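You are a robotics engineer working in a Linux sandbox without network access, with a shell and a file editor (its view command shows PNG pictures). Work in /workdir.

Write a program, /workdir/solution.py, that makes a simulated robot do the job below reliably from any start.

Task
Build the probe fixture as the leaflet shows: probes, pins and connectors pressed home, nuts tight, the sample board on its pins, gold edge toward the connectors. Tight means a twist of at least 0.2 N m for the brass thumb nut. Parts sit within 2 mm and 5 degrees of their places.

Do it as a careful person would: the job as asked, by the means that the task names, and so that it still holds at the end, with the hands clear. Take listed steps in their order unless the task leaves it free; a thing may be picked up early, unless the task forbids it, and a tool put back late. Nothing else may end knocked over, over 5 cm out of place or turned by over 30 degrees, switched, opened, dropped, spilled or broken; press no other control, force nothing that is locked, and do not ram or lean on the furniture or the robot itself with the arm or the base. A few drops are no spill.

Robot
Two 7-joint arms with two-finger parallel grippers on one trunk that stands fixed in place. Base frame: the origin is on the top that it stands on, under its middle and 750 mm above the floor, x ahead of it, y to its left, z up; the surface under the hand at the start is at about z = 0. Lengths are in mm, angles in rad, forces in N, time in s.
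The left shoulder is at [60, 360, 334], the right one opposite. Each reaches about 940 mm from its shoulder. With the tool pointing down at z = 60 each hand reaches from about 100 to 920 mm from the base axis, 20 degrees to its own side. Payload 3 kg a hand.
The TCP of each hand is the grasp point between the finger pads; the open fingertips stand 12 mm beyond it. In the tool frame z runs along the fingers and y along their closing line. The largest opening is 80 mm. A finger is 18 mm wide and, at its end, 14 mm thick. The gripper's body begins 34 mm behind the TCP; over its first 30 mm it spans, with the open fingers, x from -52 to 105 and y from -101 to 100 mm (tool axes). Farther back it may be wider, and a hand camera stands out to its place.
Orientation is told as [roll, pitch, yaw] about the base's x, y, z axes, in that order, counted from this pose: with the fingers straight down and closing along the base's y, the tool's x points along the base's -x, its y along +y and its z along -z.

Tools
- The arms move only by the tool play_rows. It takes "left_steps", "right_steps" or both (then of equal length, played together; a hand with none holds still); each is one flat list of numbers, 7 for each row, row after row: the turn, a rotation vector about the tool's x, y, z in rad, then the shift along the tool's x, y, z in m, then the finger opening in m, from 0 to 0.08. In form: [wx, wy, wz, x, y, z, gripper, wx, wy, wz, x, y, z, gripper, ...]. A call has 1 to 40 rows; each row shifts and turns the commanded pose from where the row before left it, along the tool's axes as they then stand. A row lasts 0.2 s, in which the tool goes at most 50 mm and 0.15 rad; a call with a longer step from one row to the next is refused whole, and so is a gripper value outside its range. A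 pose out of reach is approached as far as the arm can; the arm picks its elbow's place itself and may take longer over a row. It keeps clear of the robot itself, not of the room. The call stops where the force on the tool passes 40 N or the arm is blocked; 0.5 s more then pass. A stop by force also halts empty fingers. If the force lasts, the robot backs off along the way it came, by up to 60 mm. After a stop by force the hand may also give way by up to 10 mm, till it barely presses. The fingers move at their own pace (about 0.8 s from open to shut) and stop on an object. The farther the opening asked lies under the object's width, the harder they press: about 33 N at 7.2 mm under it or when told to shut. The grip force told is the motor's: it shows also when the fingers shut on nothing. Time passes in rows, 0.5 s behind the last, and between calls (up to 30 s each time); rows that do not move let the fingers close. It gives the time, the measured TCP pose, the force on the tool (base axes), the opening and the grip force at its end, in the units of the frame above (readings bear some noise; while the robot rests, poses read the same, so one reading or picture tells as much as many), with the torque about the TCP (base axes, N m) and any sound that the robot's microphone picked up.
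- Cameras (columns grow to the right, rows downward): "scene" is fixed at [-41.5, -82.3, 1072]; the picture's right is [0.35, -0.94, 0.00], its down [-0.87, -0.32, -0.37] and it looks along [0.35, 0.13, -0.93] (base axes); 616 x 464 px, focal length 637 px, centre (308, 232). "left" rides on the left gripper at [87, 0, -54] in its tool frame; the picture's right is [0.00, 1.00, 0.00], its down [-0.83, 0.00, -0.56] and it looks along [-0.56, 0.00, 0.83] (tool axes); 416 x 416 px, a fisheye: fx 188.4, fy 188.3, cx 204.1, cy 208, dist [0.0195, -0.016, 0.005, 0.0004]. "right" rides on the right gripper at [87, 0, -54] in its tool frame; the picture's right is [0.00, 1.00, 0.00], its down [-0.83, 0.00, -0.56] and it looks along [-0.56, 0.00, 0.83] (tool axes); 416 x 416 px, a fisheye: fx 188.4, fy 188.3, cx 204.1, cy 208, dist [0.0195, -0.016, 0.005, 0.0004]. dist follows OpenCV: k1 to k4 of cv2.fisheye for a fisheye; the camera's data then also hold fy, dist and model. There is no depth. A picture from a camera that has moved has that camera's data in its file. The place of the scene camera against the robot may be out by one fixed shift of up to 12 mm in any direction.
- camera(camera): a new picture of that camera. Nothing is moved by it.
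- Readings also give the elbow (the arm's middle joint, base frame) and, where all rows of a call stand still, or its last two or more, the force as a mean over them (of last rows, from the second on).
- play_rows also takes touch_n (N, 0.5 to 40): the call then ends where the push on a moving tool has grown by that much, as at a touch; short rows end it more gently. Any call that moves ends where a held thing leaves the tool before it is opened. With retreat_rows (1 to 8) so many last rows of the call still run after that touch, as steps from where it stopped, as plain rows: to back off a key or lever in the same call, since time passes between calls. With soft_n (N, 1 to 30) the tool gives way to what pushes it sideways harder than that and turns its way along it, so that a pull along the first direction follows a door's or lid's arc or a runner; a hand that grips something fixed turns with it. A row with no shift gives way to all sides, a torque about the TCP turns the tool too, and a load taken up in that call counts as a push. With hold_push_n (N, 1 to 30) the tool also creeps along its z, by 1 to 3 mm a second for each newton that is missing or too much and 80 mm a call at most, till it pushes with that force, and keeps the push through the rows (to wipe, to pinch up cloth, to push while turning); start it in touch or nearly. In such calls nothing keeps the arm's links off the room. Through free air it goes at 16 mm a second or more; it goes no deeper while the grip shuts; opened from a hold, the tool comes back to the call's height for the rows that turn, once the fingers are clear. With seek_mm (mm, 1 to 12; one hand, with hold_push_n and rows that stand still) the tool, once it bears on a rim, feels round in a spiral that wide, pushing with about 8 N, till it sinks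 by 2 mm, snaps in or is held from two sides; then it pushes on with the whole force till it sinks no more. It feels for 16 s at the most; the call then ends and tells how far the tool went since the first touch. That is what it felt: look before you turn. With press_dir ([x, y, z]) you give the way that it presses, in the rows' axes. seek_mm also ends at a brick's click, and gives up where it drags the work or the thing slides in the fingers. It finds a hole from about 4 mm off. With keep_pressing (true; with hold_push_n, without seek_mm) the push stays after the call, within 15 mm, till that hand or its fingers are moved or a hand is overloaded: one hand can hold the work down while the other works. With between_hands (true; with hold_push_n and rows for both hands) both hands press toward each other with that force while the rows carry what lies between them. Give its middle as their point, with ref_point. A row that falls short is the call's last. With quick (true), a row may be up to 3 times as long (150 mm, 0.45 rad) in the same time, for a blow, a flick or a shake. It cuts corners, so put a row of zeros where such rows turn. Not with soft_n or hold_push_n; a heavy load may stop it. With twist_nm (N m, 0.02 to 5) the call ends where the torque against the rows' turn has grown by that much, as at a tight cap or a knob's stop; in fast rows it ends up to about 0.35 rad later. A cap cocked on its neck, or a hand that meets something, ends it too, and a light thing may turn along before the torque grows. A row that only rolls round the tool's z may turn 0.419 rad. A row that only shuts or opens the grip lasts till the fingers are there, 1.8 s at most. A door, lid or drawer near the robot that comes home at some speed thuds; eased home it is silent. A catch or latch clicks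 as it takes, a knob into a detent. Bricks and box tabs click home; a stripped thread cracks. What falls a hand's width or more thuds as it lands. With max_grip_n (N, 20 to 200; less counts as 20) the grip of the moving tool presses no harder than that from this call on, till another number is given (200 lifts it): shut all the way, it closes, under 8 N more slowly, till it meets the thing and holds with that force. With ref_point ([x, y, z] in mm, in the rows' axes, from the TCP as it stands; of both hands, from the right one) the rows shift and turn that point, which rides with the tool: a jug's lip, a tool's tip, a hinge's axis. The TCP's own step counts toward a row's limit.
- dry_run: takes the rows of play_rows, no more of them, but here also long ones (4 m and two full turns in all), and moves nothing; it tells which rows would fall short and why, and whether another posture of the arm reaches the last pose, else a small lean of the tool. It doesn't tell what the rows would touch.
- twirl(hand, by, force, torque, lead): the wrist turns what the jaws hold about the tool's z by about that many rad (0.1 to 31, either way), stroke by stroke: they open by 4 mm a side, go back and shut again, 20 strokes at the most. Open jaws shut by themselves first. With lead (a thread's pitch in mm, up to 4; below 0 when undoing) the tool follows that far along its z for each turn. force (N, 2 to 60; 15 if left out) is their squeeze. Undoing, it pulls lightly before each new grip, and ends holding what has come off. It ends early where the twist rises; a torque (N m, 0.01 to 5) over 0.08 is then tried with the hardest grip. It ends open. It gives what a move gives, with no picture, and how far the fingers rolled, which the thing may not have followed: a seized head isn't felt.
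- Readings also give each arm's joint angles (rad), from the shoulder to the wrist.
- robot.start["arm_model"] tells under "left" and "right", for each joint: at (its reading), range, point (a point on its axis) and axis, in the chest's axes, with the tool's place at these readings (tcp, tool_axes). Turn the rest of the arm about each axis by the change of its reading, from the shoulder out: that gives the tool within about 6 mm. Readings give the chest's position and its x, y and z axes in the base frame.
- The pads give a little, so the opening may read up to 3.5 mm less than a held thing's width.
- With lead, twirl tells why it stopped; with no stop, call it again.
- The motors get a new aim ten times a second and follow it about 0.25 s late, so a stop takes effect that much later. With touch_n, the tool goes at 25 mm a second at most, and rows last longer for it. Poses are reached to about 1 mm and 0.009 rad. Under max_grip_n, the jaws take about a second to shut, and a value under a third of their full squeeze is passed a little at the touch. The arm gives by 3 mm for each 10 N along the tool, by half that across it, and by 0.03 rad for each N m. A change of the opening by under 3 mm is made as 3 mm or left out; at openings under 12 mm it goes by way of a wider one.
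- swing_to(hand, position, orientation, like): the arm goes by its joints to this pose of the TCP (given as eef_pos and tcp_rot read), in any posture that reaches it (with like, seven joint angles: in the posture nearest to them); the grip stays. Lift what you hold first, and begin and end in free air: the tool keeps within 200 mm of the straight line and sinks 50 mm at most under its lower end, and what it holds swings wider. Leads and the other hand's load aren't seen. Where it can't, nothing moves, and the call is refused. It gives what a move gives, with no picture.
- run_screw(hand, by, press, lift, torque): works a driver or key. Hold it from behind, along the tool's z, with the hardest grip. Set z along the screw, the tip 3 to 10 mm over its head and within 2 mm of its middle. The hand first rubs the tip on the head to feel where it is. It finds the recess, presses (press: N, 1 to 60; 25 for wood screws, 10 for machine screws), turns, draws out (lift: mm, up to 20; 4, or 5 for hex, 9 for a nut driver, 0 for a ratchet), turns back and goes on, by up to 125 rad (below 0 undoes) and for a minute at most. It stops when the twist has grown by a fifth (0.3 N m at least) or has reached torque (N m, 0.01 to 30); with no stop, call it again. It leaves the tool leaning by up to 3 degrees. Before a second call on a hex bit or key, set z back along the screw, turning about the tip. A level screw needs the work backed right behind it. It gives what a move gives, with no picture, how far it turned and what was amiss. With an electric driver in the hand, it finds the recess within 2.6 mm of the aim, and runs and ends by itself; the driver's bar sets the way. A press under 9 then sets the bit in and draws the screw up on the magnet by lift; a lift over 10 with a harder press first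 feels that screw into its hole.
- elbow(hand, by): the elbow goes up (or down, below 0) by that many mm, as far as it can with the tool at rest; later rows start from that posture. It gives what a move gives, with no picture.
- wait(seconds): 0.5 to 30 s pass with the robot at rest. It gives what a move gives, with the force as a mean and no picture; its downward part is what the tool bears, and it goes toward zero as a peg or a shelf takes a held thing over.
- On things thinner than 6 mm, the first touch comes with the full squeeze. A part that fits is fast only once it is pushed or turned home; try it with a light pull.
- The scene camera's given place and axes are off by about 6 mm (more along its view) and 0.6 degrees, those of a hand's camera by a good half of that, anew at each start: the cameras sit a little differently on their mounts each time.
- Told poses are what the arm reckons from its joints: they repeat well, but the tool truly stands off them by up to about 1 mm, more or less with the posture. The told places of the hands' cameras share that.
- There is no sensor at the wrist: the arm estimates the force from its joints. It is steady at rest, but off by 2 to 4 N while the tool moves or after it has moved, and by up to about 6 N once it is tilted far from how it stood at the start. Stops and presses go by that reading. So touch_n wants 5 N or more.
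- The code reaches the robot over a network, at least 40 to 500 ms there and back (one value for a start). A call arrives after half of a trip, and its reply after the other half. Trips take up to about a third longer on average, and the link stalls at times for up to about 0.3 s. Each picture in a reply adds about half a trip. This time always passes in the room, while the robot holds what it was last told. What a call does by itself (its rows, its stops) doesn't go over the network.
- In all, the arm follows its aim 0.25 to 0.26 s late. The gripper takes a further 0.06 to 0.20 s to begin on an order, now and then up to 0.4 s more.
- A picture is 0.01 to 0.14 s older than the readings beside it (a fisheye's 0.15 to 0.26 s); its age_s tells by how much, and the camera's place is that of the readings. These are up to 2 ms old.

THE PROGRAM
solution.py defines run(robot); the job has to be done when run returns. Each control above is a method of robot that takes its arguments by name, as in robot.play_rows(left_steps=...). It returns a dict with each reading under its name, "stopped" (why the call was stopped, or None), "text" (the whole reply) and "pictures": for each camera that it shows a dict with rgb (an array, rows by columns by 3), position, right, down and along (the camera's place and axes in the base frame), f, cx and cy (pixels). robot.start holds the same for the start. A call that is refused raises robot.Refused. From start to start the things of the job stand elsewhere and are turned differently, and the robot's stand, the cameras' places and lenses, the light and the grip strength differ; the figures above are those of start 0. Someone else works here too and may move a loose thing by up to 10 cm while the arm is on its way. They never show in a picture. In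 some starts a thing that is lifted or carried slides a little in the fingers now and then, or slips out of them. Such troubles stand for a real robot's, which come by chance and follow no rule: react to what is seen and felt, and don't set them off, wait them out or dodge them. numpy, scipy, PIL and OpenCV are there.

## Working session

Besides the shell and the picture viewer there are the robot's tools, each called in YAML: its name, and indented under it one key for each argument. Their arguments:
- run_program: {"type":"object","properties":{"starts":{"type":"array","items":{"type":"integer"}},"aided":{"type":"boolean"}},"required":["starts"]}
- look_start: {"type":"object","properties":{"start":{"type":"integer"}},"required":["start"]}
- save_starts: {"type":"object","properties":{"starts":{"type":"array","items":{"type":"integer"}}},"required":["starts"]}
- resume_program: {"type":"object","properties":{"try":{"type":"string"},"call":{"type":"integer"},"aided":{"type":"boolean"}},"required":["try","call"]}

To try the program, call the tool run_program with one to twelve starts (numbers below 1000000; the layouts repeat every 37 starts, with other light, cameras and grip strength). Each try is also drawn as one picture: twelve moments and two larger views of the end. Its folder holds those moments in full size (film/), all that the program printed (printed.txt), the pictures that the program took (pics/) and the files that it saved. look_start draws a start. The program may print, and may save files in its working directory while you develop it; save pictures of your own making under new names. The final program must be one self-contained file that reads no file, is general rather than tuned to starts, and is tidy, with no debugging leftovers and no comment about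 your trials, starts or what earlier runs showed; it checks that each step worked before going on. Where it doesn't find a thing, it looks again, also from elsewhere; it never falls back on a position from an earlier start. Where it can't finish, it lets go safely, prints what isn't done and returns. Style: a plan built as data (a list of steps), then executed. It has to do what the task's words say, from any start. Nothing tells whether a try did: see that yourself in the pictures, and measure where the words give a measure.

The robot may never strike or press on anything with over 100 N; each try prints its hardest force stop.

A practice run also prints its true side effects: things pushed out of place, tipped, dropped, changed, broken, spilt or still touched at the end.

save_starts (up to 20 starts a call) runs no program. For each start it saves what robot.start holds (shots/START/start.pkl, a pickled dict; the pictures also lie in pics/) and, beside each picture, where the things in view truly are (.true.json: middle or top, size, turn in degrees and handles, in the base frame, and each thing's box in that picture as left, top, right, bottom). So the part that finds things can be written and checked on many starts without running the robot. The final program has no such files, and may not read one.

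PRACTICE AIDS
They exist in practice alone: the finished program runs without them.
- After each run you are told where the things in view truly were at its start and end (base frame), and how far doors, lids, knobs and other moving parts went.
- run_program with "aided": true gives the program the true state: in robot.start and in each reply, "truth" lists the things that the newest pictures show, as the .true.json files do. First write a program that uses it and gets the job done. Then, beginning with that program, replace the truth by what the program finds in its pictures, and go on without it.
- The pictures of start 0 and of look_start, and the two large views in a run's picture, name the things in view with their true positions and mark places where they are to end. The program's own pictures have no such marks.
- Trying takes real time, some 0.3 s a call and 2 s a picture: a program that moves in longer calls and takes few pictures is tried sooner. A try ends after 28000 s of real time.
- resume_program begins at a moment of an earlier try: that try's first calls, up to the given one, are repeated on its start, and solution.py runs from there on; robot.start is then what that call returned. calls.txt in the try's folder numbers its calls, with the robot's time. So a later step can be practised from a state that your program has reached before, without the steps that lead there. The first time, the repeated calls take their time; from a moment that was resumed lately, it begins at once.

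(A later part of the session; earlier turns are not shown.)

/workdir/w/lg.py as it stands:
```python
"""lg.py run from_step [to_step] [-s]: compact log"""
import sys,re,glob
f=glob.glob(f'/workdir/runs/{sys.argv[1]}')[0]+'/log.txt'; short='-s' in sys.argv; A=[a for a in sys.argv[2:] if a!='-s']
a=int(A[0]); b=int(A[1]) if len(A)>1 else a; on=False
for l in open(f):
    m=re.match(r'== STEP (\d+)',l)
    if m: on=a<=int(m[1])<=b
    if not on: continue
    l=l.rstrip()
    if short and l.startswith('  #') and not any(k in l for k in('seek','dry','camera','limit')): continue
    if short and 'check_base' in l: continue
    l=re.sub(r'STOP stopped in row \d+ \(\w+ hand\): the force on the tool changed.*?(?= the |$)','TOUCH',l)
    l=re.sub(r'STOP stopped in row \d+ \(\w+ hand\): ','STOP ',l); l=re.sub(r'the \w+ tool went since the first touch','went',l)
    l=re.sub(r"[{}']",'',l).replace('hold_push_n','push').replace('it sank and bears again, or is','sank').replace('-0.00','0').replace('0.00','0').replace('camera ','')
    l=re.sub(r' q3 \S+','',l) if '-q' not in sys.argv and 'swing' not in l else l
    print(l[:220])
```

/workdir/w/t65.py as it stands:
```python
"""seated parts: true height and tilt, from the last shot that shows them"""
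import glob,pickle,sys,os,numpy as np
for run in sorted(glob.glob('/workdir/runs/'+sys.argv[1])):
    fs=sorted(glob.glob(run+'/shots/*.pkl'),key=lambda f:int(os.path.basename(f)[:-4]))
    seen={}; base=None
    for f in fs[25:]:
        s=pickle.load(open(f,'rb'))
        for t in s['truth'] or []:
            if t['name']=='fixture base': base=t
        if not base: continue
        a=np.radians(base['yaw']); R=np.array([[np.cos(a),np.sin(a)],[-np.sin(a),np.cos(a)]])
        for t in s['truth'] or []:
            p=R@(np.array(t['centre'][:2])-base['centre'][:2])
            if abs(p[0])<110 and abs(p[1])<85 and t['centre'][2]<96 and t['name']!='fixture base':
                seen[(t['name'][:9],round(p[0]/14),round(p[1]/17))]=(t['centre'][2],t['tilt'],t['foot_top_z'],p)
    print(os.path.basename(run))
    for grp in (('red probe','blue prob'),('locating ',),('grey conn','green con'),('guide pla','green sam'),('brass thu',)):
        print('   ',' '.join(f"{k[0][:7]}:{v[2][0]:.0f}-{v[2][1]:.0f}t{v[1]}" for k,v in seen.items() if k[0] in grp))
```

run_program:
  starts: [23,37,38,41,44,48,50,51]
  aided: true

```text
start 23: the program ran to its end; ended at 1657 s after 936 calls; force stops 0; side effects: none; picture: runs/031_start23/film.png
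truly, at the start (base frame, mm): fixture base middle [233.0, 69.0, 40.0], turned 157.0 degrees; white spacer middle [381.0, -110.0, 22.0], turned -90.0 degrees; white spacer middle [192.0, -277.0, 8.0], turned 93.0 degrees; white spacer middle [401.0, -187.0, 22.0], turned 128.0 degrees; white spacer middle [381.0, -260.0, 22.0], turned -90.0 degrees; guide plate middle [391.0, 397.0, 27.0], turned 0.0 degrees; green sample board middle [331.0, 269.0, 28.0], turned 1.0 degrees; red probe middle [243.0, -210.0, 32.0], turned -90.0 degrees; blue probe middle [243.0, -110.0, 32.0], turned -90.0 degrees; red probe middle [289.0, -210.0, 32.0], turned -90.0 degrees; blue probe middle [243.0, -160.0, 32.0], turned -90.0 degrees; blue probe middle [289.0, -160.0, 32.0], turned -90.0 degrees; red probe middle [289.0, -110.0, 32.0], turned -90.0 degrees; locating pin middle [243.0, -260.0, 38.0], turned -90.0 degrees; locating pin middle [289.0, -260.0, 38.0], turned -90.0 degrees; grey connector middle [427.0, -140.0, 25.0], turned -90.0 degrees
truly, at the end (base frame, mm): fixture base middle [232.0, 70.0, 40.0], turned 156.0 degrees; white spacer middle [287.0, -18.0, 48.0], turned 51.0 degrees; white spacer middle [318.0, 52.0, 48.0], turned -54.0 degrees; guide plate middle [223.0, 52.0, 72.0], turned -24.0 degrees; green sample board middle [225.0, 52.0, 92.0], turned 156.0 degrees; red probe middle [191.0, 47.0, 59.0], turned -114.0 degrees; blue probe middle [231.0, 67.0, 59.0], turned 172.0 degrees; red probe middle [205.0, 78.0, 59.0], turned -68.0 degrees; blue probe middle [243.0, 25.0, 59.0], turned -69.0 degrees; blue probe middle [217.0, 36.0, 59.0], turned 8.0 degrees; red probe middle [256.0, 56.0, 59.0], turned -52.0 degrees; locating pin middle [275.0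, 29.0, 65.0], turned 20.0 degrees; locating pin middle [173.0, 74.0, 65.0], turned 21.0 degrees; grey connector middle [299.0, 112.0, 51.0], turned -24.0 degrees; green connector middle [217.0, 148.0, 51.0], turned -24.0 degrees; brass thumb nut middle [318.0, 52.0, 76.0], turned -34.0 degrees
The left arm keeps its posture: it found no way there; nothing moved
The left arm keeps its posture: it found no way there; nothing moved
the plate at (0, 20): the plate slipped out of the fingers.
The fixture is built.

start 37: the program ran to its end; ended at 2028 s after 1000 calls; force stops 0; side effects: none; picture: runs/031_start37/film.png
truly, at the start (base frame, mm): fixture base middle [316.0, 130.0, 40.0], turned -172.0 degrees; white spacer middle [412.0, -135.0, 22.0], turned 73.0 degrees; white spacer middle [377.0, -108.0, 22.0], turned -92.0 degrees; white spacer middle [375.0, -158.0, 22.0], turned -92.0 degrees; white spacer middle [398.0, -227.0, 22.0], turned -39.0 degrees; guide plate middle [403.0, 441.0, 25.0], turned -176.0 degrees; green sample board middle [332.0, 311.0, 28.0], turned 6.0 degrees; red probe middle [237.0, -153.0, 32.0], turned -92.0 degrees; blue probe middle [240.0, -53.0, 32.0], turned -92.0 degrees; red probe middle [283.0, -155.0, 32.0], turned -92.0 degrees; blue probe middle [239.0, -103.0, 32.0], turned -92.0 degrees; blue probe middle [285.0, -105.0, 32.0], turned -92.0 degrees; red probe middle [286.0, -55.0, 32.0], turned -92.0 degrees; locating pin middle [235.0, -203.0, 38.0], turned -92.0 degrees; locating pin middle [281.0, -205.0, 38.0], turned -92.0 degrees; grey connector middle [423.0, -89.0, 25.0], turned -92.0 degrees
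truly, at the end (base frame, mm): fixture base middle [316.0, 134.0, 40.0], turned -171.0 degrees; white spacer middle [410.0, 90.0, 48.0], turned -170.0 degrees; guide plate middle [319.0, 114.0, 72.0], turned 9.0 degrees; green sample board middle [319.0, 114.0, 92.0], turned -171.0 degrees; red probe middle [344.0, 135.0, 59.0], turned 173.0 degrees; blue probe middle [316.0, 131.0, 59.0], turned -141.0 degrees; red probe middle [289.0, 126.0, 59.0], turned -97.0 degrees; blue probe middle [349.0, 101.0, 59.0], turned -135.0 degrees; blue probe middle [321.0, 97.0, 59.0], turned 43.0 degrees; red probe middle [294.0, 93.0, 59.0], turned -66.0 degrees; locating pin middle [374.0, 122.0, 65.0], turned -112.0 degrees; locating pin middle [264.0, 105.0, 65.0], turned -126.0 degrees; grey connector middle [350.0, 206.0, 51.0], turned 9.0 degrees; green connector middle [262.0, 192.0, 51.0], turned 9.0 degrees; brass thumb nut middle [398.0, 164.0, 76.0], turned -10.0 degrees; brass thumb nut middle [228.0, 138.0, 76.0], turned -147.0 degrees
the red probe at (-28, 3): the red probe slipped out of the fingers.
the red probe at (28, 37): the red probe was laid where it can be gripped better.
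the blue probe at (-28, 37): the blue probe slipped out of the fingers.
the spacer at (86, -18): the spacer slipped out of the fingers.
The fixture is built.

start 38: the program ran to its end; ended at 1306 s after 769 calls; force stops 0; side effects: none; picture: runs/031_start38/film.png
truly, at the start (base frame, mm): fixture base middle [315.0, 165.0, 40.0], turned -90.0 degrees; white spacer middle [379.0, -24.0, 22.0], turned -84.0 degrees; white spacer middle [343.0, -62.0, 22.0], turned -163.0 degrees; white spacer middle [381.0, -110.0, 22.0], turned -90.0 degrees; white spacer middle [381.0, -160.0, 22.0], turned -90.0 degrees; guide plate middle [212.0, 491.0, 24.0], turned 11.0 degrees; green sample board middle [294.0, 349.0, 28.0], turned -3.0 degrees; red probe middle [243.0, -110.0, 32.0], turned -90.0 degrees; blue probe middle [243.0, -10.0, 32.0], turned -90.0 degrees; red probe middle [289.0, -110.0, 32.0], turned -90.0 degrees; blue probe middle [243.0, -60.0, 32.0], turned -90.0 degrees; blue probe middle [289.0, -60.0, 32.0], turned -90.0 degrees; red probe middle [289.0, -10.0, 32.0], turned -90.0 degrees; locating pin middle [243.0, -160.0, 38.0], turned -90.0 degrees; locating pin middle [289.0, -160.0, 38.0], turned -90.0 degrees; grey connector middle [427.0, -40.0, 25.0], turned -90.0 degrees
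truly, at the end (base frame, mm): fixture base middle [315.0, 165.0, 40.0], turned -90.0 degrees; white spacer middle [373.0, 78.0, 49.0], turned -136.0 degrees; guide plate middle [335.0, 165.0, 72.0], turned -91.0 degrees; green sample board middle [334.0, 165.0, 92.0], turned -90.0 degrees; red probe middle [352.0, 136.0, 59.0], turned 17.0 degrees; blue probe middle [352.0, 192.0, 59.0], turned 25.0 degrees; blue probe middle [352.0, 164.0, 59.0], turned -15.0 degrees; locating pin middle [335.0, 221.0, 65.0], turned -47.0 degrees; locating pin middle [335.0, 109.0, 65.0], turned -75.0 degrees; grey connector middle [249.0, 210.0, 51.0], turned -90.0 degrees; green connector middle [249.0, 120.0, 51.0], turned 90.0 degrees; brass thumb nut middle [298.0, 251.0, 76.0], turned -26.0 degrees; brass thumb nut middle [374.0, 250.0, 76.0], turned 15.0 degrees; brass thumb nut middle [297.0, 79.0, 76.0], turned -39.0 degrees; brass thumb nut middle [373.0, 78.0, 76.0], turned 44.0 degrees; laundry tote middle [415.0, 725.0, 38.0], turned -90.0 degrees
The left arm keeps its posture: it found no way there; nothing moved
the plate at (0, 20): the base doesn't seem to be where it was.
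The right arm keeps its posture: it found no way there; nothing moved
The fixture is built.

start 41: the program ran to its end; ended at 1476 s after 773 calls; force stops 0; side effects: none; picture: runs/031_start41/film.png
truly, at the start (base frame, mm): fixture base middle [264.0, 196.0, 40.0], turned 178.0 degrees; white spacer middle [382.0, 6.0, 22.0], turned -17.0 degrees; white spacer middle [381.0, -60.0, 22.0], turned -90.0 degrees; white spacer middle [381.0, -110.0, 22.0], turned -90.0 degrees; white spacer middle [381.0, -160.0, 22.0], turned -90.0 degrees; guide plate middle [300.0, 492.0, 27.0], turned -13.0 degrees; green sample board middle [319.0, 351.0, 28.0], turned -3.0 degrees; red probe middle [243.0, -110.0, 32.0], turned -90.0 degrees; blue probe middle [243.0, -10.0, 32.0], turned -90.0 degrees; red probe middle [289.0, -110.0, 32.0], turned -90.0 degrees; blue probe middle [243.0, -60.0, 32.0], turned -90.0 degrees; blue probe middle [289.0, -60.0, 32.0], turned -90.0 degrees; red probe middle [289.0, -10.0, 32.0], turned -90.0 degrees; locating pin middle [243.0, -160.0, 38.0], turned -90.0 degrees; locating pin middle [289.0, -160.0, 38.0], turned -90.0 degrees; grey connector middle [427.0, -40.0, 25.0], turned -90.0 degrees
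truly, at the end (base frame, mm): fixture base middle [264.0, 195.0, 40.0], turned 178.0 degrees; guide plate middle [263.0, 175.0, 72.0], turned -2.0 degrees; green sample board middle [263.0, 175.0, 92.0], turned 178.0 degrees; red probe middle [234.0, 159.0, 59.0], turned -65.0 degrees; blue probe middle [290.0, 157.0, 59.0], turned -79.0 degrees; red probe middle [236.0, 193.0, 59.0], turned -45.0 degrees; blue probe middle [264.0, 192.0, 59.0], turned -49.0 degrees; blue probe middle [262.0, 158.0, 59.0], turned 32.0 degrees; red probe middle [292.0, 191.0, 59.0], turned -123.0 degrees; locating pin middle [319.0, 173.0, 66.0], turned 43.0 degrees; locating pin middle [207.0, 178.0, 65.0], turned -3.0 degrees; grey connector middle [312.0, 259.0, 51.0], turned -3.0 degrees; green connector middle [222.0, 263.0, 51.0], turned 178.0 degrees; brass thumb nut middle [351.0, 210.0, 76.0], turned -27.0 degrees; brass thumb nut middle [176.0, 141.0, 76.0], turned -20.0 degrees; brass thumb nut middle [348.0, 134.0, 76.0], turned -100.0 degrees
The right arm keeps its posture: it found no way there; nothing moved
the spacer at (86, -18): the spacer doesn't seem to be where it was.
The fixture is built.

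start 44: the program ran to its end; ended at 559 s after 288 calls; force stops 0; side effects: none; picture: runs/031_start44/film.png
truly, at the start (base frame, mm): fixture base middle [280.0, 182.0, 40.0], turned -162.0 degrees; white spacer middle [434.0, -97.0, 22.0], turned 107.0 degrees; white spacer middle [381.0, -60.0, 22.0], turned -90.0 degrees; white spacer middle [381.0, -110.0, 22.0], turned -90.0 degrees; white spacer middle [381.0, -160.0, 22.0], turned -90.0 degrees; guide plate middle [385.0, 480.0, 25.0], turned -168.0 degrees; green sample board middle [311.0, 366.0, 28.0], turned 3.0 degrees; red probe middle [243.0, -110.0, 32.0], turned -90.0 degrees; blue probe middle [243.0, -10.0, 32.0], turned -90.0 degrees; red probe middle [289.0, -110.0, 32.0], turned -90.0 degrees; blue probe middle [243.0, -60.0, 32.0], turned -90.0 degrees; blue probe middle [289.0, -60.0, 32.0], turned -90.0 degrees; red probe middle [289.0, -10.0, 32.0], turned -90.0 degrees; locating pin middle [243.0, -160.0, 38.0], turned -90.0 degrees; locating pin middle [289.0, -160.0, 38.0], turned -90.0 degrees; grey connector middle [427.0, -40.0, 25.0], turned -90.0 degrees
truly, at the end (base frame, mm): fixture base middle [280.0, 182.0, 40.0], turned -162.0 degrees; white spacer middle [434.0, -97.0, 22.0], turned 107.0 degrees; white spacer middle [381.0, -60.0, 22.0], turned -90.0 degrees; white spacer middle [381.0, -110.0, 22.0], turned -90.0 degrees; white spacer middle [381.0, -160.0, 22.0], turned -90.0 degrees; guide plate middle [385.0, 480.0, 25.0], turned -168.0 degrees; green sample board middle [311.0, 366.0, 28.0], turned 3.0 degrees; red probe middle [265.0, 138.0, 59.0], turned -75.0 degrees; blue probe middle [281.0, 179.0, 59.0], turned -163.0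 degrees; red probe middle [254.0, 170.0, 59.0], turned -29.0 degrees; blue probe middle [318.0, 156.0, 59.0], turned -120.0 degrees; blue probe middle [292.0, 147.0, 59.0], turned 50.0 degrees; red probe middle [308.0, 188.0, 59.0], turned -116.0 degrees; locating pin middle [307.0, 164.0, 40.0], turned -69.0 degrees; locating pin middle [289.0, -160.0, 38.0], turned -90.0 degrees; grey connector middle [427.0, -40.0, 25.0], turned -90.0 degrees
the pin at (-56, 20): the pin slipped out of the fingers.
Stopped, because the pin wasn't found. Not done: the pin at (-56, 20); the pin at (56, 20); the grey connector at (-45, -66); the green connector at (45, -66); the spacer at (-86, -18); the spacer at (86, 58); the spacer at (86, -18); the spacer at (-86, 58); the plate at (0, 20); the nut at (-86, -18); the nut at (86, 58); the nut at (86, -18); the nut at (-86, 58); the board at (0, 20).

start 48: the program ran to its end; ended at 1268 s after 729 calls; force stops 0; side effects: none; picture: runs/031_start48/film.png
truly, at the start (base frame, mm): fixture base middle [276.0, 165.0, 40.0], turned -100.0 degrees; white spacer middle [373.0, -49.0, 22.0], turned 128.0 degrees; white spacer middle [432.0, -165.0, 22.0], turned 63.0 degrees; white spacer middle [409.0, -123.0, 22.0], turned 67.0 degrees; white spacer middle [447.0, -94.0, 22.0], turned 177.0 degrees; guide plate middle [332.0, 485.0, 27.0], turned -4.0 degrees; green sample board middle [324.0, 374.0, 28.0], turned -4.0 degrees; red probe middle [243.0, -110.0, 32.0], turned -90.0 degrees; blue probe middle [243.0, -10.0, 32.0], turned -90.0 degrees; red probe middle [289.0, -110.0, 32.0], turned -90.0 degrees; blue probe middle [243.0, -60.0, 32.0], turned -90.0 degrees; blue probe middle [289.0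, -60.0, 32.0], turned -90.0 degrees; red probe middle [289.0, -10.0, 32.0], turned -90.0 degrees; locating pin middle [243.0, -160.0, 38.0], turned -90.0 degrees; locating pin middle [289.0, -160.0, 38.0], turned -90.0 degrees; grey connector middle [427.0, -40.0, 25.0], turned -90.0 degrees
truly, at the end (base frame, mm): fixture base middle [274.0, 166.0, 40.0], turned -100.0 degrees; white spacer middle [242.0, 85.0, 49.0], turned 164.0 degrees; white spacer middle [347.0, 239.0, 48.0], turned 61.0 degrees; white spacer middle [273.0, 253.0, 49.0], turned -145.0 degrees; guide plate middle [294.0, 163.0, 72.0], turned -101.0 degrees; green sample board middle [294.0, 163.0, 92.0], turned -100.0 degrees; locating pin middle [284.0, 107.0, 65.0], turned -73.0 degrees; locating pin middle [304.0, 217.0, 65.0], turned -56.0 degrees; grey connector middle [218.0, 222.0, 51.0], turned -100.0 degrees; green connector middle [201.0, 134.0, 51.0], turned -100.0 degrees; brass thumb nut middle [347.0, 240.0, 76.0], turned -138.0 degrees; brass thumb nut middle [272.0, 254.0, 76.0], turned -22.0 degrees; brass thumb nut middle [316.0, 71.0, 76.0], turned -60.0 degrees; brass thumb nut middle [241.0, 84.0, 76.0], turned -79.0 degrees; yellow t-shirt middle [412.0, 730.0, 43.0], its own corners (two of the hem, then the upper outer ends) [[290.0, 741.0, 6.0], [428.0, 747.0, 5.0], [303.0, 631.0, 9.0], [333.0, 797.0, 5.0]], the middle of its top edge [545.0, 706.0, 13.0], 13% lying open; laundry tote middle [415.0, 725.0, 38.0], turned -90.0 degrees
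the nut at (86, 58): the nut doesn't seem to be where it was.
the nut at (86, 58): the fingers didn't get hold of the nut.
The fixture is built.

start 50: the program ran to its end; ended at 1590 s after 806 calls; force stops 1, the hardest at 40 N; side effects: none; picture: runs/031_start50/film.png
truly, at the start (base frame, mm): fixture base middle [234.0, 163.0, 40.0], turned 76.0 degrees; white spacer middle [434.0, -86.0, 22.0], turned 73.0 degrees; white spacer middle [260.0, -209.0, 8.0], turned 4.0 degrees; white spacer middle [431.0, -180.0, 22.0], turned 58.0 degrees; white spacer middle [381.0, -160.0, 22.0], turned -90.0 degrees; guide plate middle [271.0, 492.0, 27.0], turned -3.0 degrees; green sample board middle [327.0, 379.0, 28.0], turned -4.0 degrees; red probe middle [243.0, -110.0, 32.0], turned -90.0 degrees; blue probe middle [243.0, -10.0, 32.0], turned -90.0 degrees; red probe middle [289.0, -110.0, 32.0], turned -90.0 degrees; blue probe middle [243.0, -60.0, 32.0], turned -90.0 degrees; blue probe middle [289.0, -60.0, 32.0], turned -90.0 degrees; red probe middle [289.0, -10.0, 32.0], turned -90.0 degrees; locating pin middle [243.0, -160.0, 38.0], turned -90.0 degrees; locating pin middle [289.0, -160.0, 38.0], turned -90.0 degrees; grey connector middle [427.0, -40.0, 25.0], turned -90.0 degrees
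truly, at the end (base frame, mm): fixture base middle [234.0, 164.0, 40.0], turned 76.0 degrees; white spacer middle [157.0, 94.0, 49.0], turned -29.0 degrees; white spacer middle [231.0, 76.0, 49.0], turned 66.0 degrees; guide plate middle [215.0, 169.0, 72.0], turned -104.0 degrees; green sample board middle [214.0, 170.0, 92.0], turned 75.0 degrees; locating pin middle [228.0, 223.0, 65.0], turned 167.0 degrees; locating pin middle [201.0, 115.0, 65.0], turned -59.0 degrees; grey connector middle [287.0, 104.0, 51.0], turned -104.0 degrees; green connector middle [309.0, 191.0, 51.0], turned -104.0 degrees; brass thumb nut middle [230.0, 76.0, 76.0], turned -61.0 degrees; brass thumb nut middle [199.0, 261.0, 76.0], turned -48.0 degrees; brass thumb nut middle [272.0, 243.0, 76.0], turned -21.0 degrees; brass thumb nut middle [157.0, 95.0, 76.0], turned -8.0 degrees; yellow t-shirt middle [412.0, 730.0, 43.0], its own corners (two of the hem, then the upper outer ends) [[290.0, 741.0, 6.0], [428.0, 747.0, 5.0], [303.0, 631.0, 9.0], [333.0, 797.0, 5.0]], the middle of its top edge [545.0, 706.0, 13.0], 13% lying open; laundry tote middle [415.0, 725.0, 38.0], turned -90.0 degrees
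The right arm keeps its posture: it found no way there; nothing moved
the board at (0, 20): the left arm doesn't reach the place in that posture.
the board at (0, 20): the board was laid where it can be gripped better.
The fixture is built.

start 51: the program ran to its end; ended at 1354 s after 723 calls; force stops 0; side effects: none; picture: runs/031_start51/film.png
truly, at the start (base frame, mm): fixture base middle [315.0, 165.0, 40.0], turned -90.0 degrees; white spacer middle [392.0, -21.0, 22.0], turned 117.0 degrees; white spacer middle [383.0, -72.0, 22.0], turned 4.0 degrees; white spacer middle [386.0, -109.0, 22.0], turned -89.0 degrees; white spacer middle [422.0, -177.0, 22.0], turned -121.0 degrees; guide plate middle [249.0, 492.0, 27.0], turned -162.0 degrees; green sample board middle [315.0, 367.0, 28.0], turned 15.0 degrees; red probe middle [248.0, -112.0, 32.0], turned -89.0 degrees; blue probe middle [246.0, -12.0, 32.0], turned -89.0 degrees; red probe middle [294.0, -111.0, 32.0], turned -89.0 degrees; blue probe middle [247.0, -62.0, 32.0], turned -89.0 degrees; blue probe middle [293.0, -61.0, 32.0], turned -89.0 degrees; red probe middle [292.0, -11.0, 32.0], turned -89.0 degrees; locating pin middle [249.0, -162.0, 38.0], turned -89.0 degrees; locating pin middle [295.0, -161.0, 38.0], turned -89.0 degrees; grey connector middle [431.0, -38.0, 25.0], turned -89.0 degrees
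truly, at the end (base frame, mm): fixture base middle [315.0, 165.0, 40.0], turned -90.0 degrees; white spacer middle [373.0, 79.0, 49.0], turned -20.0 degrees; white spacer middle [297.0, 79.0, 49.0], turned -38.0 degrees; white spacer middle [297.0, 251.0, 48.0], turned -102.0 degrees; guide plate middle [336.0, 165.0, 72.0], turned 90.0 degrees; green sample board middle [334.0, 165.0, 92.0], turned -90.0 degrees; locating pin middle [335.0, 221.0, 65.0], turned -47.0 degrees; locating pin middle [335.0, 109.0, 65.0], turned -30.0 degrees; grey connector middle [249.0, 210.0, 51.0], turned -90.0 degrees; green connector middle [249.0, 120.0, 51.0], turned 90.0 degrees; brass thumb nut middle [373.0, 79.0, 76.0], turned -44.0 degrees; brass thumb nut middle [297.0, 251.0, 76.0], turned -33.0 degrees; brass thumb nut middle [297.0, 79.0, 76.0], turned -19.0 degrees; brass thumb nut middle [373.0, 251.0, 76.0], turned -42.0 degrees; yellow t-shirt middle [412.0, 730.0, 43.0], its own corners (two of the hem, then the upper outer ends) [[290.0, 741.0, 6.0], [428.0, 747.0, 5.0], [303.0, 631.0, 9.0], [333.0, 797.0, 5.0]], the middle of its top edge [545.0, 706.0, 13.0], 13% lying open; laundry tote middle [415.0, 725.0, 38.0], turned -90.0 degrees
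the green connector at (45, -66): the green connector was laid where it can be gripped better.
The fixture is built.
```

```bash
cd /workdir/w; export OMP_NUM_THREADS=1; grep "^RES" /workdir/runs/031_*/log.txt | cut -d/ -f4- ; grep -A3 "^TWIRL" /workdir/runs/031_start23/log.txt | cut -c1-300 | head -20; python3 ins.py '031*'; python3 t65.py '031*' | grep -v '^ *$'
```

```text
031_start23/log.txt:RES 23.0 0 0.05 ['0.60', '-', '0.08', '0.61', '0.26']
031_start23/log.txt:RES 23.0 0 0.1 ['0.39', '-', '-', '0.54', '-']
031_start23/log.txt:RES 23.0 0 0.15 ['-', '-', '-', '-', '-']
031_start23/log.txt:RES 23.0 0 0.2 ['-', '-', '-', '0.60', '-']
031_start23/log.txt:RES 23.0 1 0.15 ['0.02', '0.01', '0.01', '0.01', '0.02']
031_start23/log.txt:RES 23.0 1 0.2 ['0.01', '0.02', '0.06', '0.02', '-']
031_start23/log.txt:RES 23.0 1 0.25 ['0.03', '0.03', '0.04', '0.02', '0.02']
031_start23/log.txt:RES 23.0 1 0.3 ['0.11', '-', '0.03', '0.59', '0.05']
031_start23/log.txt:RES 23.0 1 0.35 ['0.10', '0.08', '-', '0.06', '0.06']
031_start23/log.txt:RES 23.0 1 0.4 ['-', '0.10', '0.22', '-', '-']
031_start37/log.txt:RES 25.2 0 0.05 ['0.10', '-', '0.28', '0.02', '-']
031_start37/log.txt:RES 25.2 0 0.1 ['0.26', '0.09', '-', '0.21', '-']
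031_start37/log.txt:RES 25.2 0 0.15 ['0.59', '0.17', '0.60', '0.09', '0.07']
031_start37/log.txt:RES 25.2 0 0.2 ['-', '-', '-', '0.46', '-']
031_start37/log.txt:RES 25.2 1 0.15 ['0.01', '0.02', '0.08', '0.02', '0.03']
031_start37/log.txt:RES 25.2 1 0.2 ['0.34', '0.05', '0.10', '0.35', '0.37']
031_start37/log.txt:RES 25.2 1 0.25 ['0.43', '0.51', '0.52', '-', '0.01']
031_start37/log.txt:RES 25.2 1 0.3 ['-', '-', '0.12', '0.41', '0.22']
031_start37/log.txt:RES 25.2 1 0.35 ['-', '-', '0.42', '0.42', '0.51']
031_start37/log.txt:RES 25.2 1 0.4 ['-', '-', '-', '0.55', '0.08']
TWIRL clock: 1067.2
left_eef_pos: [318.1, 53.1, 85.0]
left_tcp_rot: [0.0, 0.003, -0.07]
left_wrist_force: [-1.6, -0.8, 0.3]
--
TWIRL clock: 1083.1
left_eef_pos: [319.7, 53.2, 85.5]
left_tcp_rot: [0.0, 0.002, -0.138]
left_wrist_force: [-0.4, -1.0, 0.4]
--
TWIRL clock: 1094.8
left_eef_pos: [322.0, 53.5, 86.7]
left_tcp_rot: [-0.002, 0.002, -2.999]
left_wrist_force: [-1.6, -0.2, -0.4]
start23  ..P    ..P    .....P .P     .P     .P     .P     ....P  ......P.p .P.p  
start37  !.P    ...P   !...P  .P     !.P    .P     .P     .P     .P.p   .P.p  
start38  .P     .P     .P     ....................P .P     ..........ps.P .P     .P     .P.p   .P.p  
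start41  .P     ...ps...P ..P    .P     .P     ..P    ....P  .P     .P.p   .P.p  
start44  .P     .P     .P     ..P    .P     .P     !     
start48  ..P    ...P   .P     .P     .P     ..pS   .P     ...P   .P.p   .P.p  
start50  .P     .P     .P     .P     .P     ..P    ..P    .P     .P.p   .P.p  
start51  .P     .P     .P     ..pS   .P     ..P    .P     ..P    .P.p   !...P.p
031_start23
    red pro:36-82t0 red pro:36-82t0 red pro:36-82t0 blue pr:36-82t0 blue pr:36-82t0 blue pr:36-82t0
    locatin:36-94t0 locatin:36-94t1
    grey co:37-65t0
    guide p:63-82t0 green s:83-101t0
031_start37
    red pro:36-82t0 red pro:36-82t0 red pro:36-82t0 blue pr:36-82t0 blue pr:36-82t0 blue pr:36-82t0
    locatin:36-94t0 locatin:36-94t0
    grey co:37-65t0
    guide p:63-82t0 green s:83-100t0
031_start38
    red pro:36-82t0 red pro:36-82t0 red pro:36-82t0 blue pr:36-82t0 blue pr:36-82t0 blue pr:36-82t0
    locatin:36-94t1 locatin:36-94t1
    grey co:37-65t0
    guide p:63-82t0 green s:83-101t0
031_start41
    red pro:36-82t0 red pro:36-82t0 red pro:36-82t0 blue pr:36-82t0 blue pr:36-82t0 blue pr:36-82t0
    locatin:37-95t0 locatin:36-94t0
    grey co:37-65t0
    guide p:63-82t0 green s:83-102t1
031_start44
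    red pro:36-82t0 red pro:36-82t1 red pro:36-82t1 blue pr:36-82t1 blue pr:36-82t0 blue pr:36-82t0
    locatin:34-47t90
031_start48
    red pro:36-82t0 red pro:36-82t0 red pro:36-82t0 blue pr:36-82t0 blue pr:36-82t0 blue pr:36-82t0
    locatin:36-94t0 locatin:36-94t0
    grey co:37-65t0
    guide p:63-82t0 green s:83-101t0
031_start50
    red pro:36-82t0 red pro:36-82t0 red pro:36-82t0 blue pr:36-82t0 blue pr:36-82t0 blue pr:36-82t0
    locatin:36-94t1 locatin:36-94t1
    grey co:37-65t0
    guide p:63-82t0 green s:82-101t1
031_start51
    red pro:36-82t0 red pro:36-82t0 red pro:36-82t0 blue pr:36-82t0 blue pr:36-82t0 blue pr:36-82t0
    locatin:36-94t0 locatin:36-94t1
    grey co:37-65t0
    guide p:63-82t0 green s:83-101t0
```

```bash
cd /workdir/w && python3 lg.py 031_start44 7 7 | cut -c1-170 | grep -v "^  #[0-9]* [0-9]*s\( cpu[0-9]*\)\? [lr] [0-9]*r  .*o[78][09]" | head -90
```

```text
== STEP 7 the pin at (-56, 20) after call 184 at 308s
WAY 0.9 pin (242.1,-159.5,37.4) t0.0 y-86.3 | l c0.4 g0.0 w12 t0 z46 play13 | l c0.6 g0.0 w12 t0 z72 play7
  #186 316s r 34r  (262.8,-741.3,338.1) (0,0,0) F (-0,0,0) Mz-0.16 o17.8 g0 q7 -0.91
  #188 325s l 36r  (241.9,-160.0,102.9) (0,0,-2.29) F (2,0,1) Mz0.05 o25.2 g0 q7 -0.76
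  #189 325s left shot 40
   grasp: pin 0.34 (242.4,-160.6,37.4) t0.1 y-131.0 TRUE (243,-160,38) t0 y-90
  #190 327s l 4r touch_n: 6 (242.8,-161.2,79.7) (0,0,-2.29) F (2,-1,2) Mz-0.12 o25.2 g0 q7 -0.73
  #191 330s l 5r touch_n: 6 (242.9,-161.3,47.3) (0,0,-2.29) F (2,-0,1) Mz-0.01 o25.2 g0 q7 -0.69
  #192 331s l 1r  (242.9,-161.2,47.3) (0,0,-2.29) F (2,0,1) Mz0 o11.1 g33 q7 -0.68
  #193 332s l 4r  (242.5,-160.5,76.7) (0,0,-2.28) F (2,-0,-0) Mz-0.06 o11.1 g33 q7 -0.71
  #195 336s l 15r  (339.0,182.0,159.0) (0,0,-2.82) F (3,-1,1) Mz-0.17 o11.1 g33 q7 -2.41
  #196 336s left shot 41
HOLD (339.1,182.0,149.1) t0.2 y-161.7 TRUE (340,182,150) t0 y-120 tcp in part (0.1,-0.0,37.7) lean (0.0,0.0) best 0.36
   check_base: base 0.63 (279.7,182.8,39.2) t0.0 y-162.0 TRUE (280,182,40) t0 y-162
  #197 338s l 5r  (339.4,180.8,91.6) (0,0,-2.83) F (1,2,1) Mz0.01 o0.0 g25 q7 -2.31 STOP the held thing left the tool;
MISHAP the pin slipped out of the fingers
DO hunt
  #200 342s left shot 42
  #203 348s left shot 43
  #205 356s l swing_to hand: left, position: [348.42172595814276, 175.66341093145823, 160.0], orientation: [0.0, 0.0, -0.5235987755982994], like: [0.5687786699647026, -0.
  #208 361s left shot 44
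  #211 366s left shot 45
  #214 372s left shot 46
  #217 376s left shot 47
  #220 405s left shot 48
  #223 411s left shot 49
  #226 416s left shot 50
  #228 418s l swing_to hand: left, position: [256.0909026582779, 371.3289709386616, 201.90008914708972], orientation: [0.0, 0.34999999999999987, 0.0], like: [-0.057172546
  #229 418s dry left hand would fall short: row 11 (row 11: the arm would meet the robots body; short by 20.0 mm and 0.0 rad; another posture of the arm reaches the last 
  #231 420s l swing_to hand: left, position: [256.0909026582779, 371.3289709386616, 201.90008914708972], orientation: [0.0, 0.34999999999999987, 0.0], like: [-0.057172546
  #234 424s left shot 51
  #236 428s l swing_to hand: left, position: [147.16877619958612, 151.0762182499958, 160.0], orientation: [0.0, 0.3500000000000001, -1.0471975511965974], like: [1.1752898
  #239 432s left shot 52
  #241 435s l swing_to hand: left, position: [238.39898623238622, -14.863369578023264, 159.9873970304103], orientation: [0.0, 0.0, -0.5235987755982994], like: [1.12649669
  #244 439s left shot 53
  #249 477s right shot 54
  #252 480s right shot 55
  #255 483s right shot 56
  #258 486s right shot 57
  #261 489s right shot 58
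  #264 492s right shot 59
  #267 496s right shot 60
  #271 507s l swing_to hand: left, position: [259.8926173649461, 740.1295305402155, 339.89630868247303], orientation: [0.0, 0.0, 0.0], like: [-1.0863656377199122, -0.752,
  #274 510s left shot 61
  #277 513s left shot 62
  #280 516s left shot 63
  #283 519s left shot 64
  #286 522s left shot 65
END at 559s, 288 calls, 66 shots, cpu 127 mem 453
```

```bash
cd /workdir/w && export OMP_NUM_THREADS=1; cat sh.py | head -30; python3 sh.py 031_start44:42:307,164,40:110 031_start44:43:307,164,40:110 031_start44:44:307,164,40:110 031_start44:45:307,164,40:110 031_start44:46:307,164,40:110 031_start44:47:307,164,40:110
```

```text
"""sh.py run:shot[:x,y,z[:size]] ... overlay of all known things"""
from dv import *
ims=[]
for a in sys.argv[1:]:
    a=a.split(':'); s=load(a[0],int(a[1])); T=[t for t in s.things if t.score>0]
    c=None if len(a)<3 else np.array(eval(a[2]),float); size=int(a[3]) if len(a)>3 else 80
    ims.append(overlay(s.view,[(t.shape,t.pose) for t in T if t.kind.name not in('leaflet',)] if '-n' not in a else [],c,size=size,scale=1.7 if c is None else 350/size,others=T,label=f'{a[0]} {a[1]}'))
montage(ims,2 if len(ims)<5 else 3)
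```

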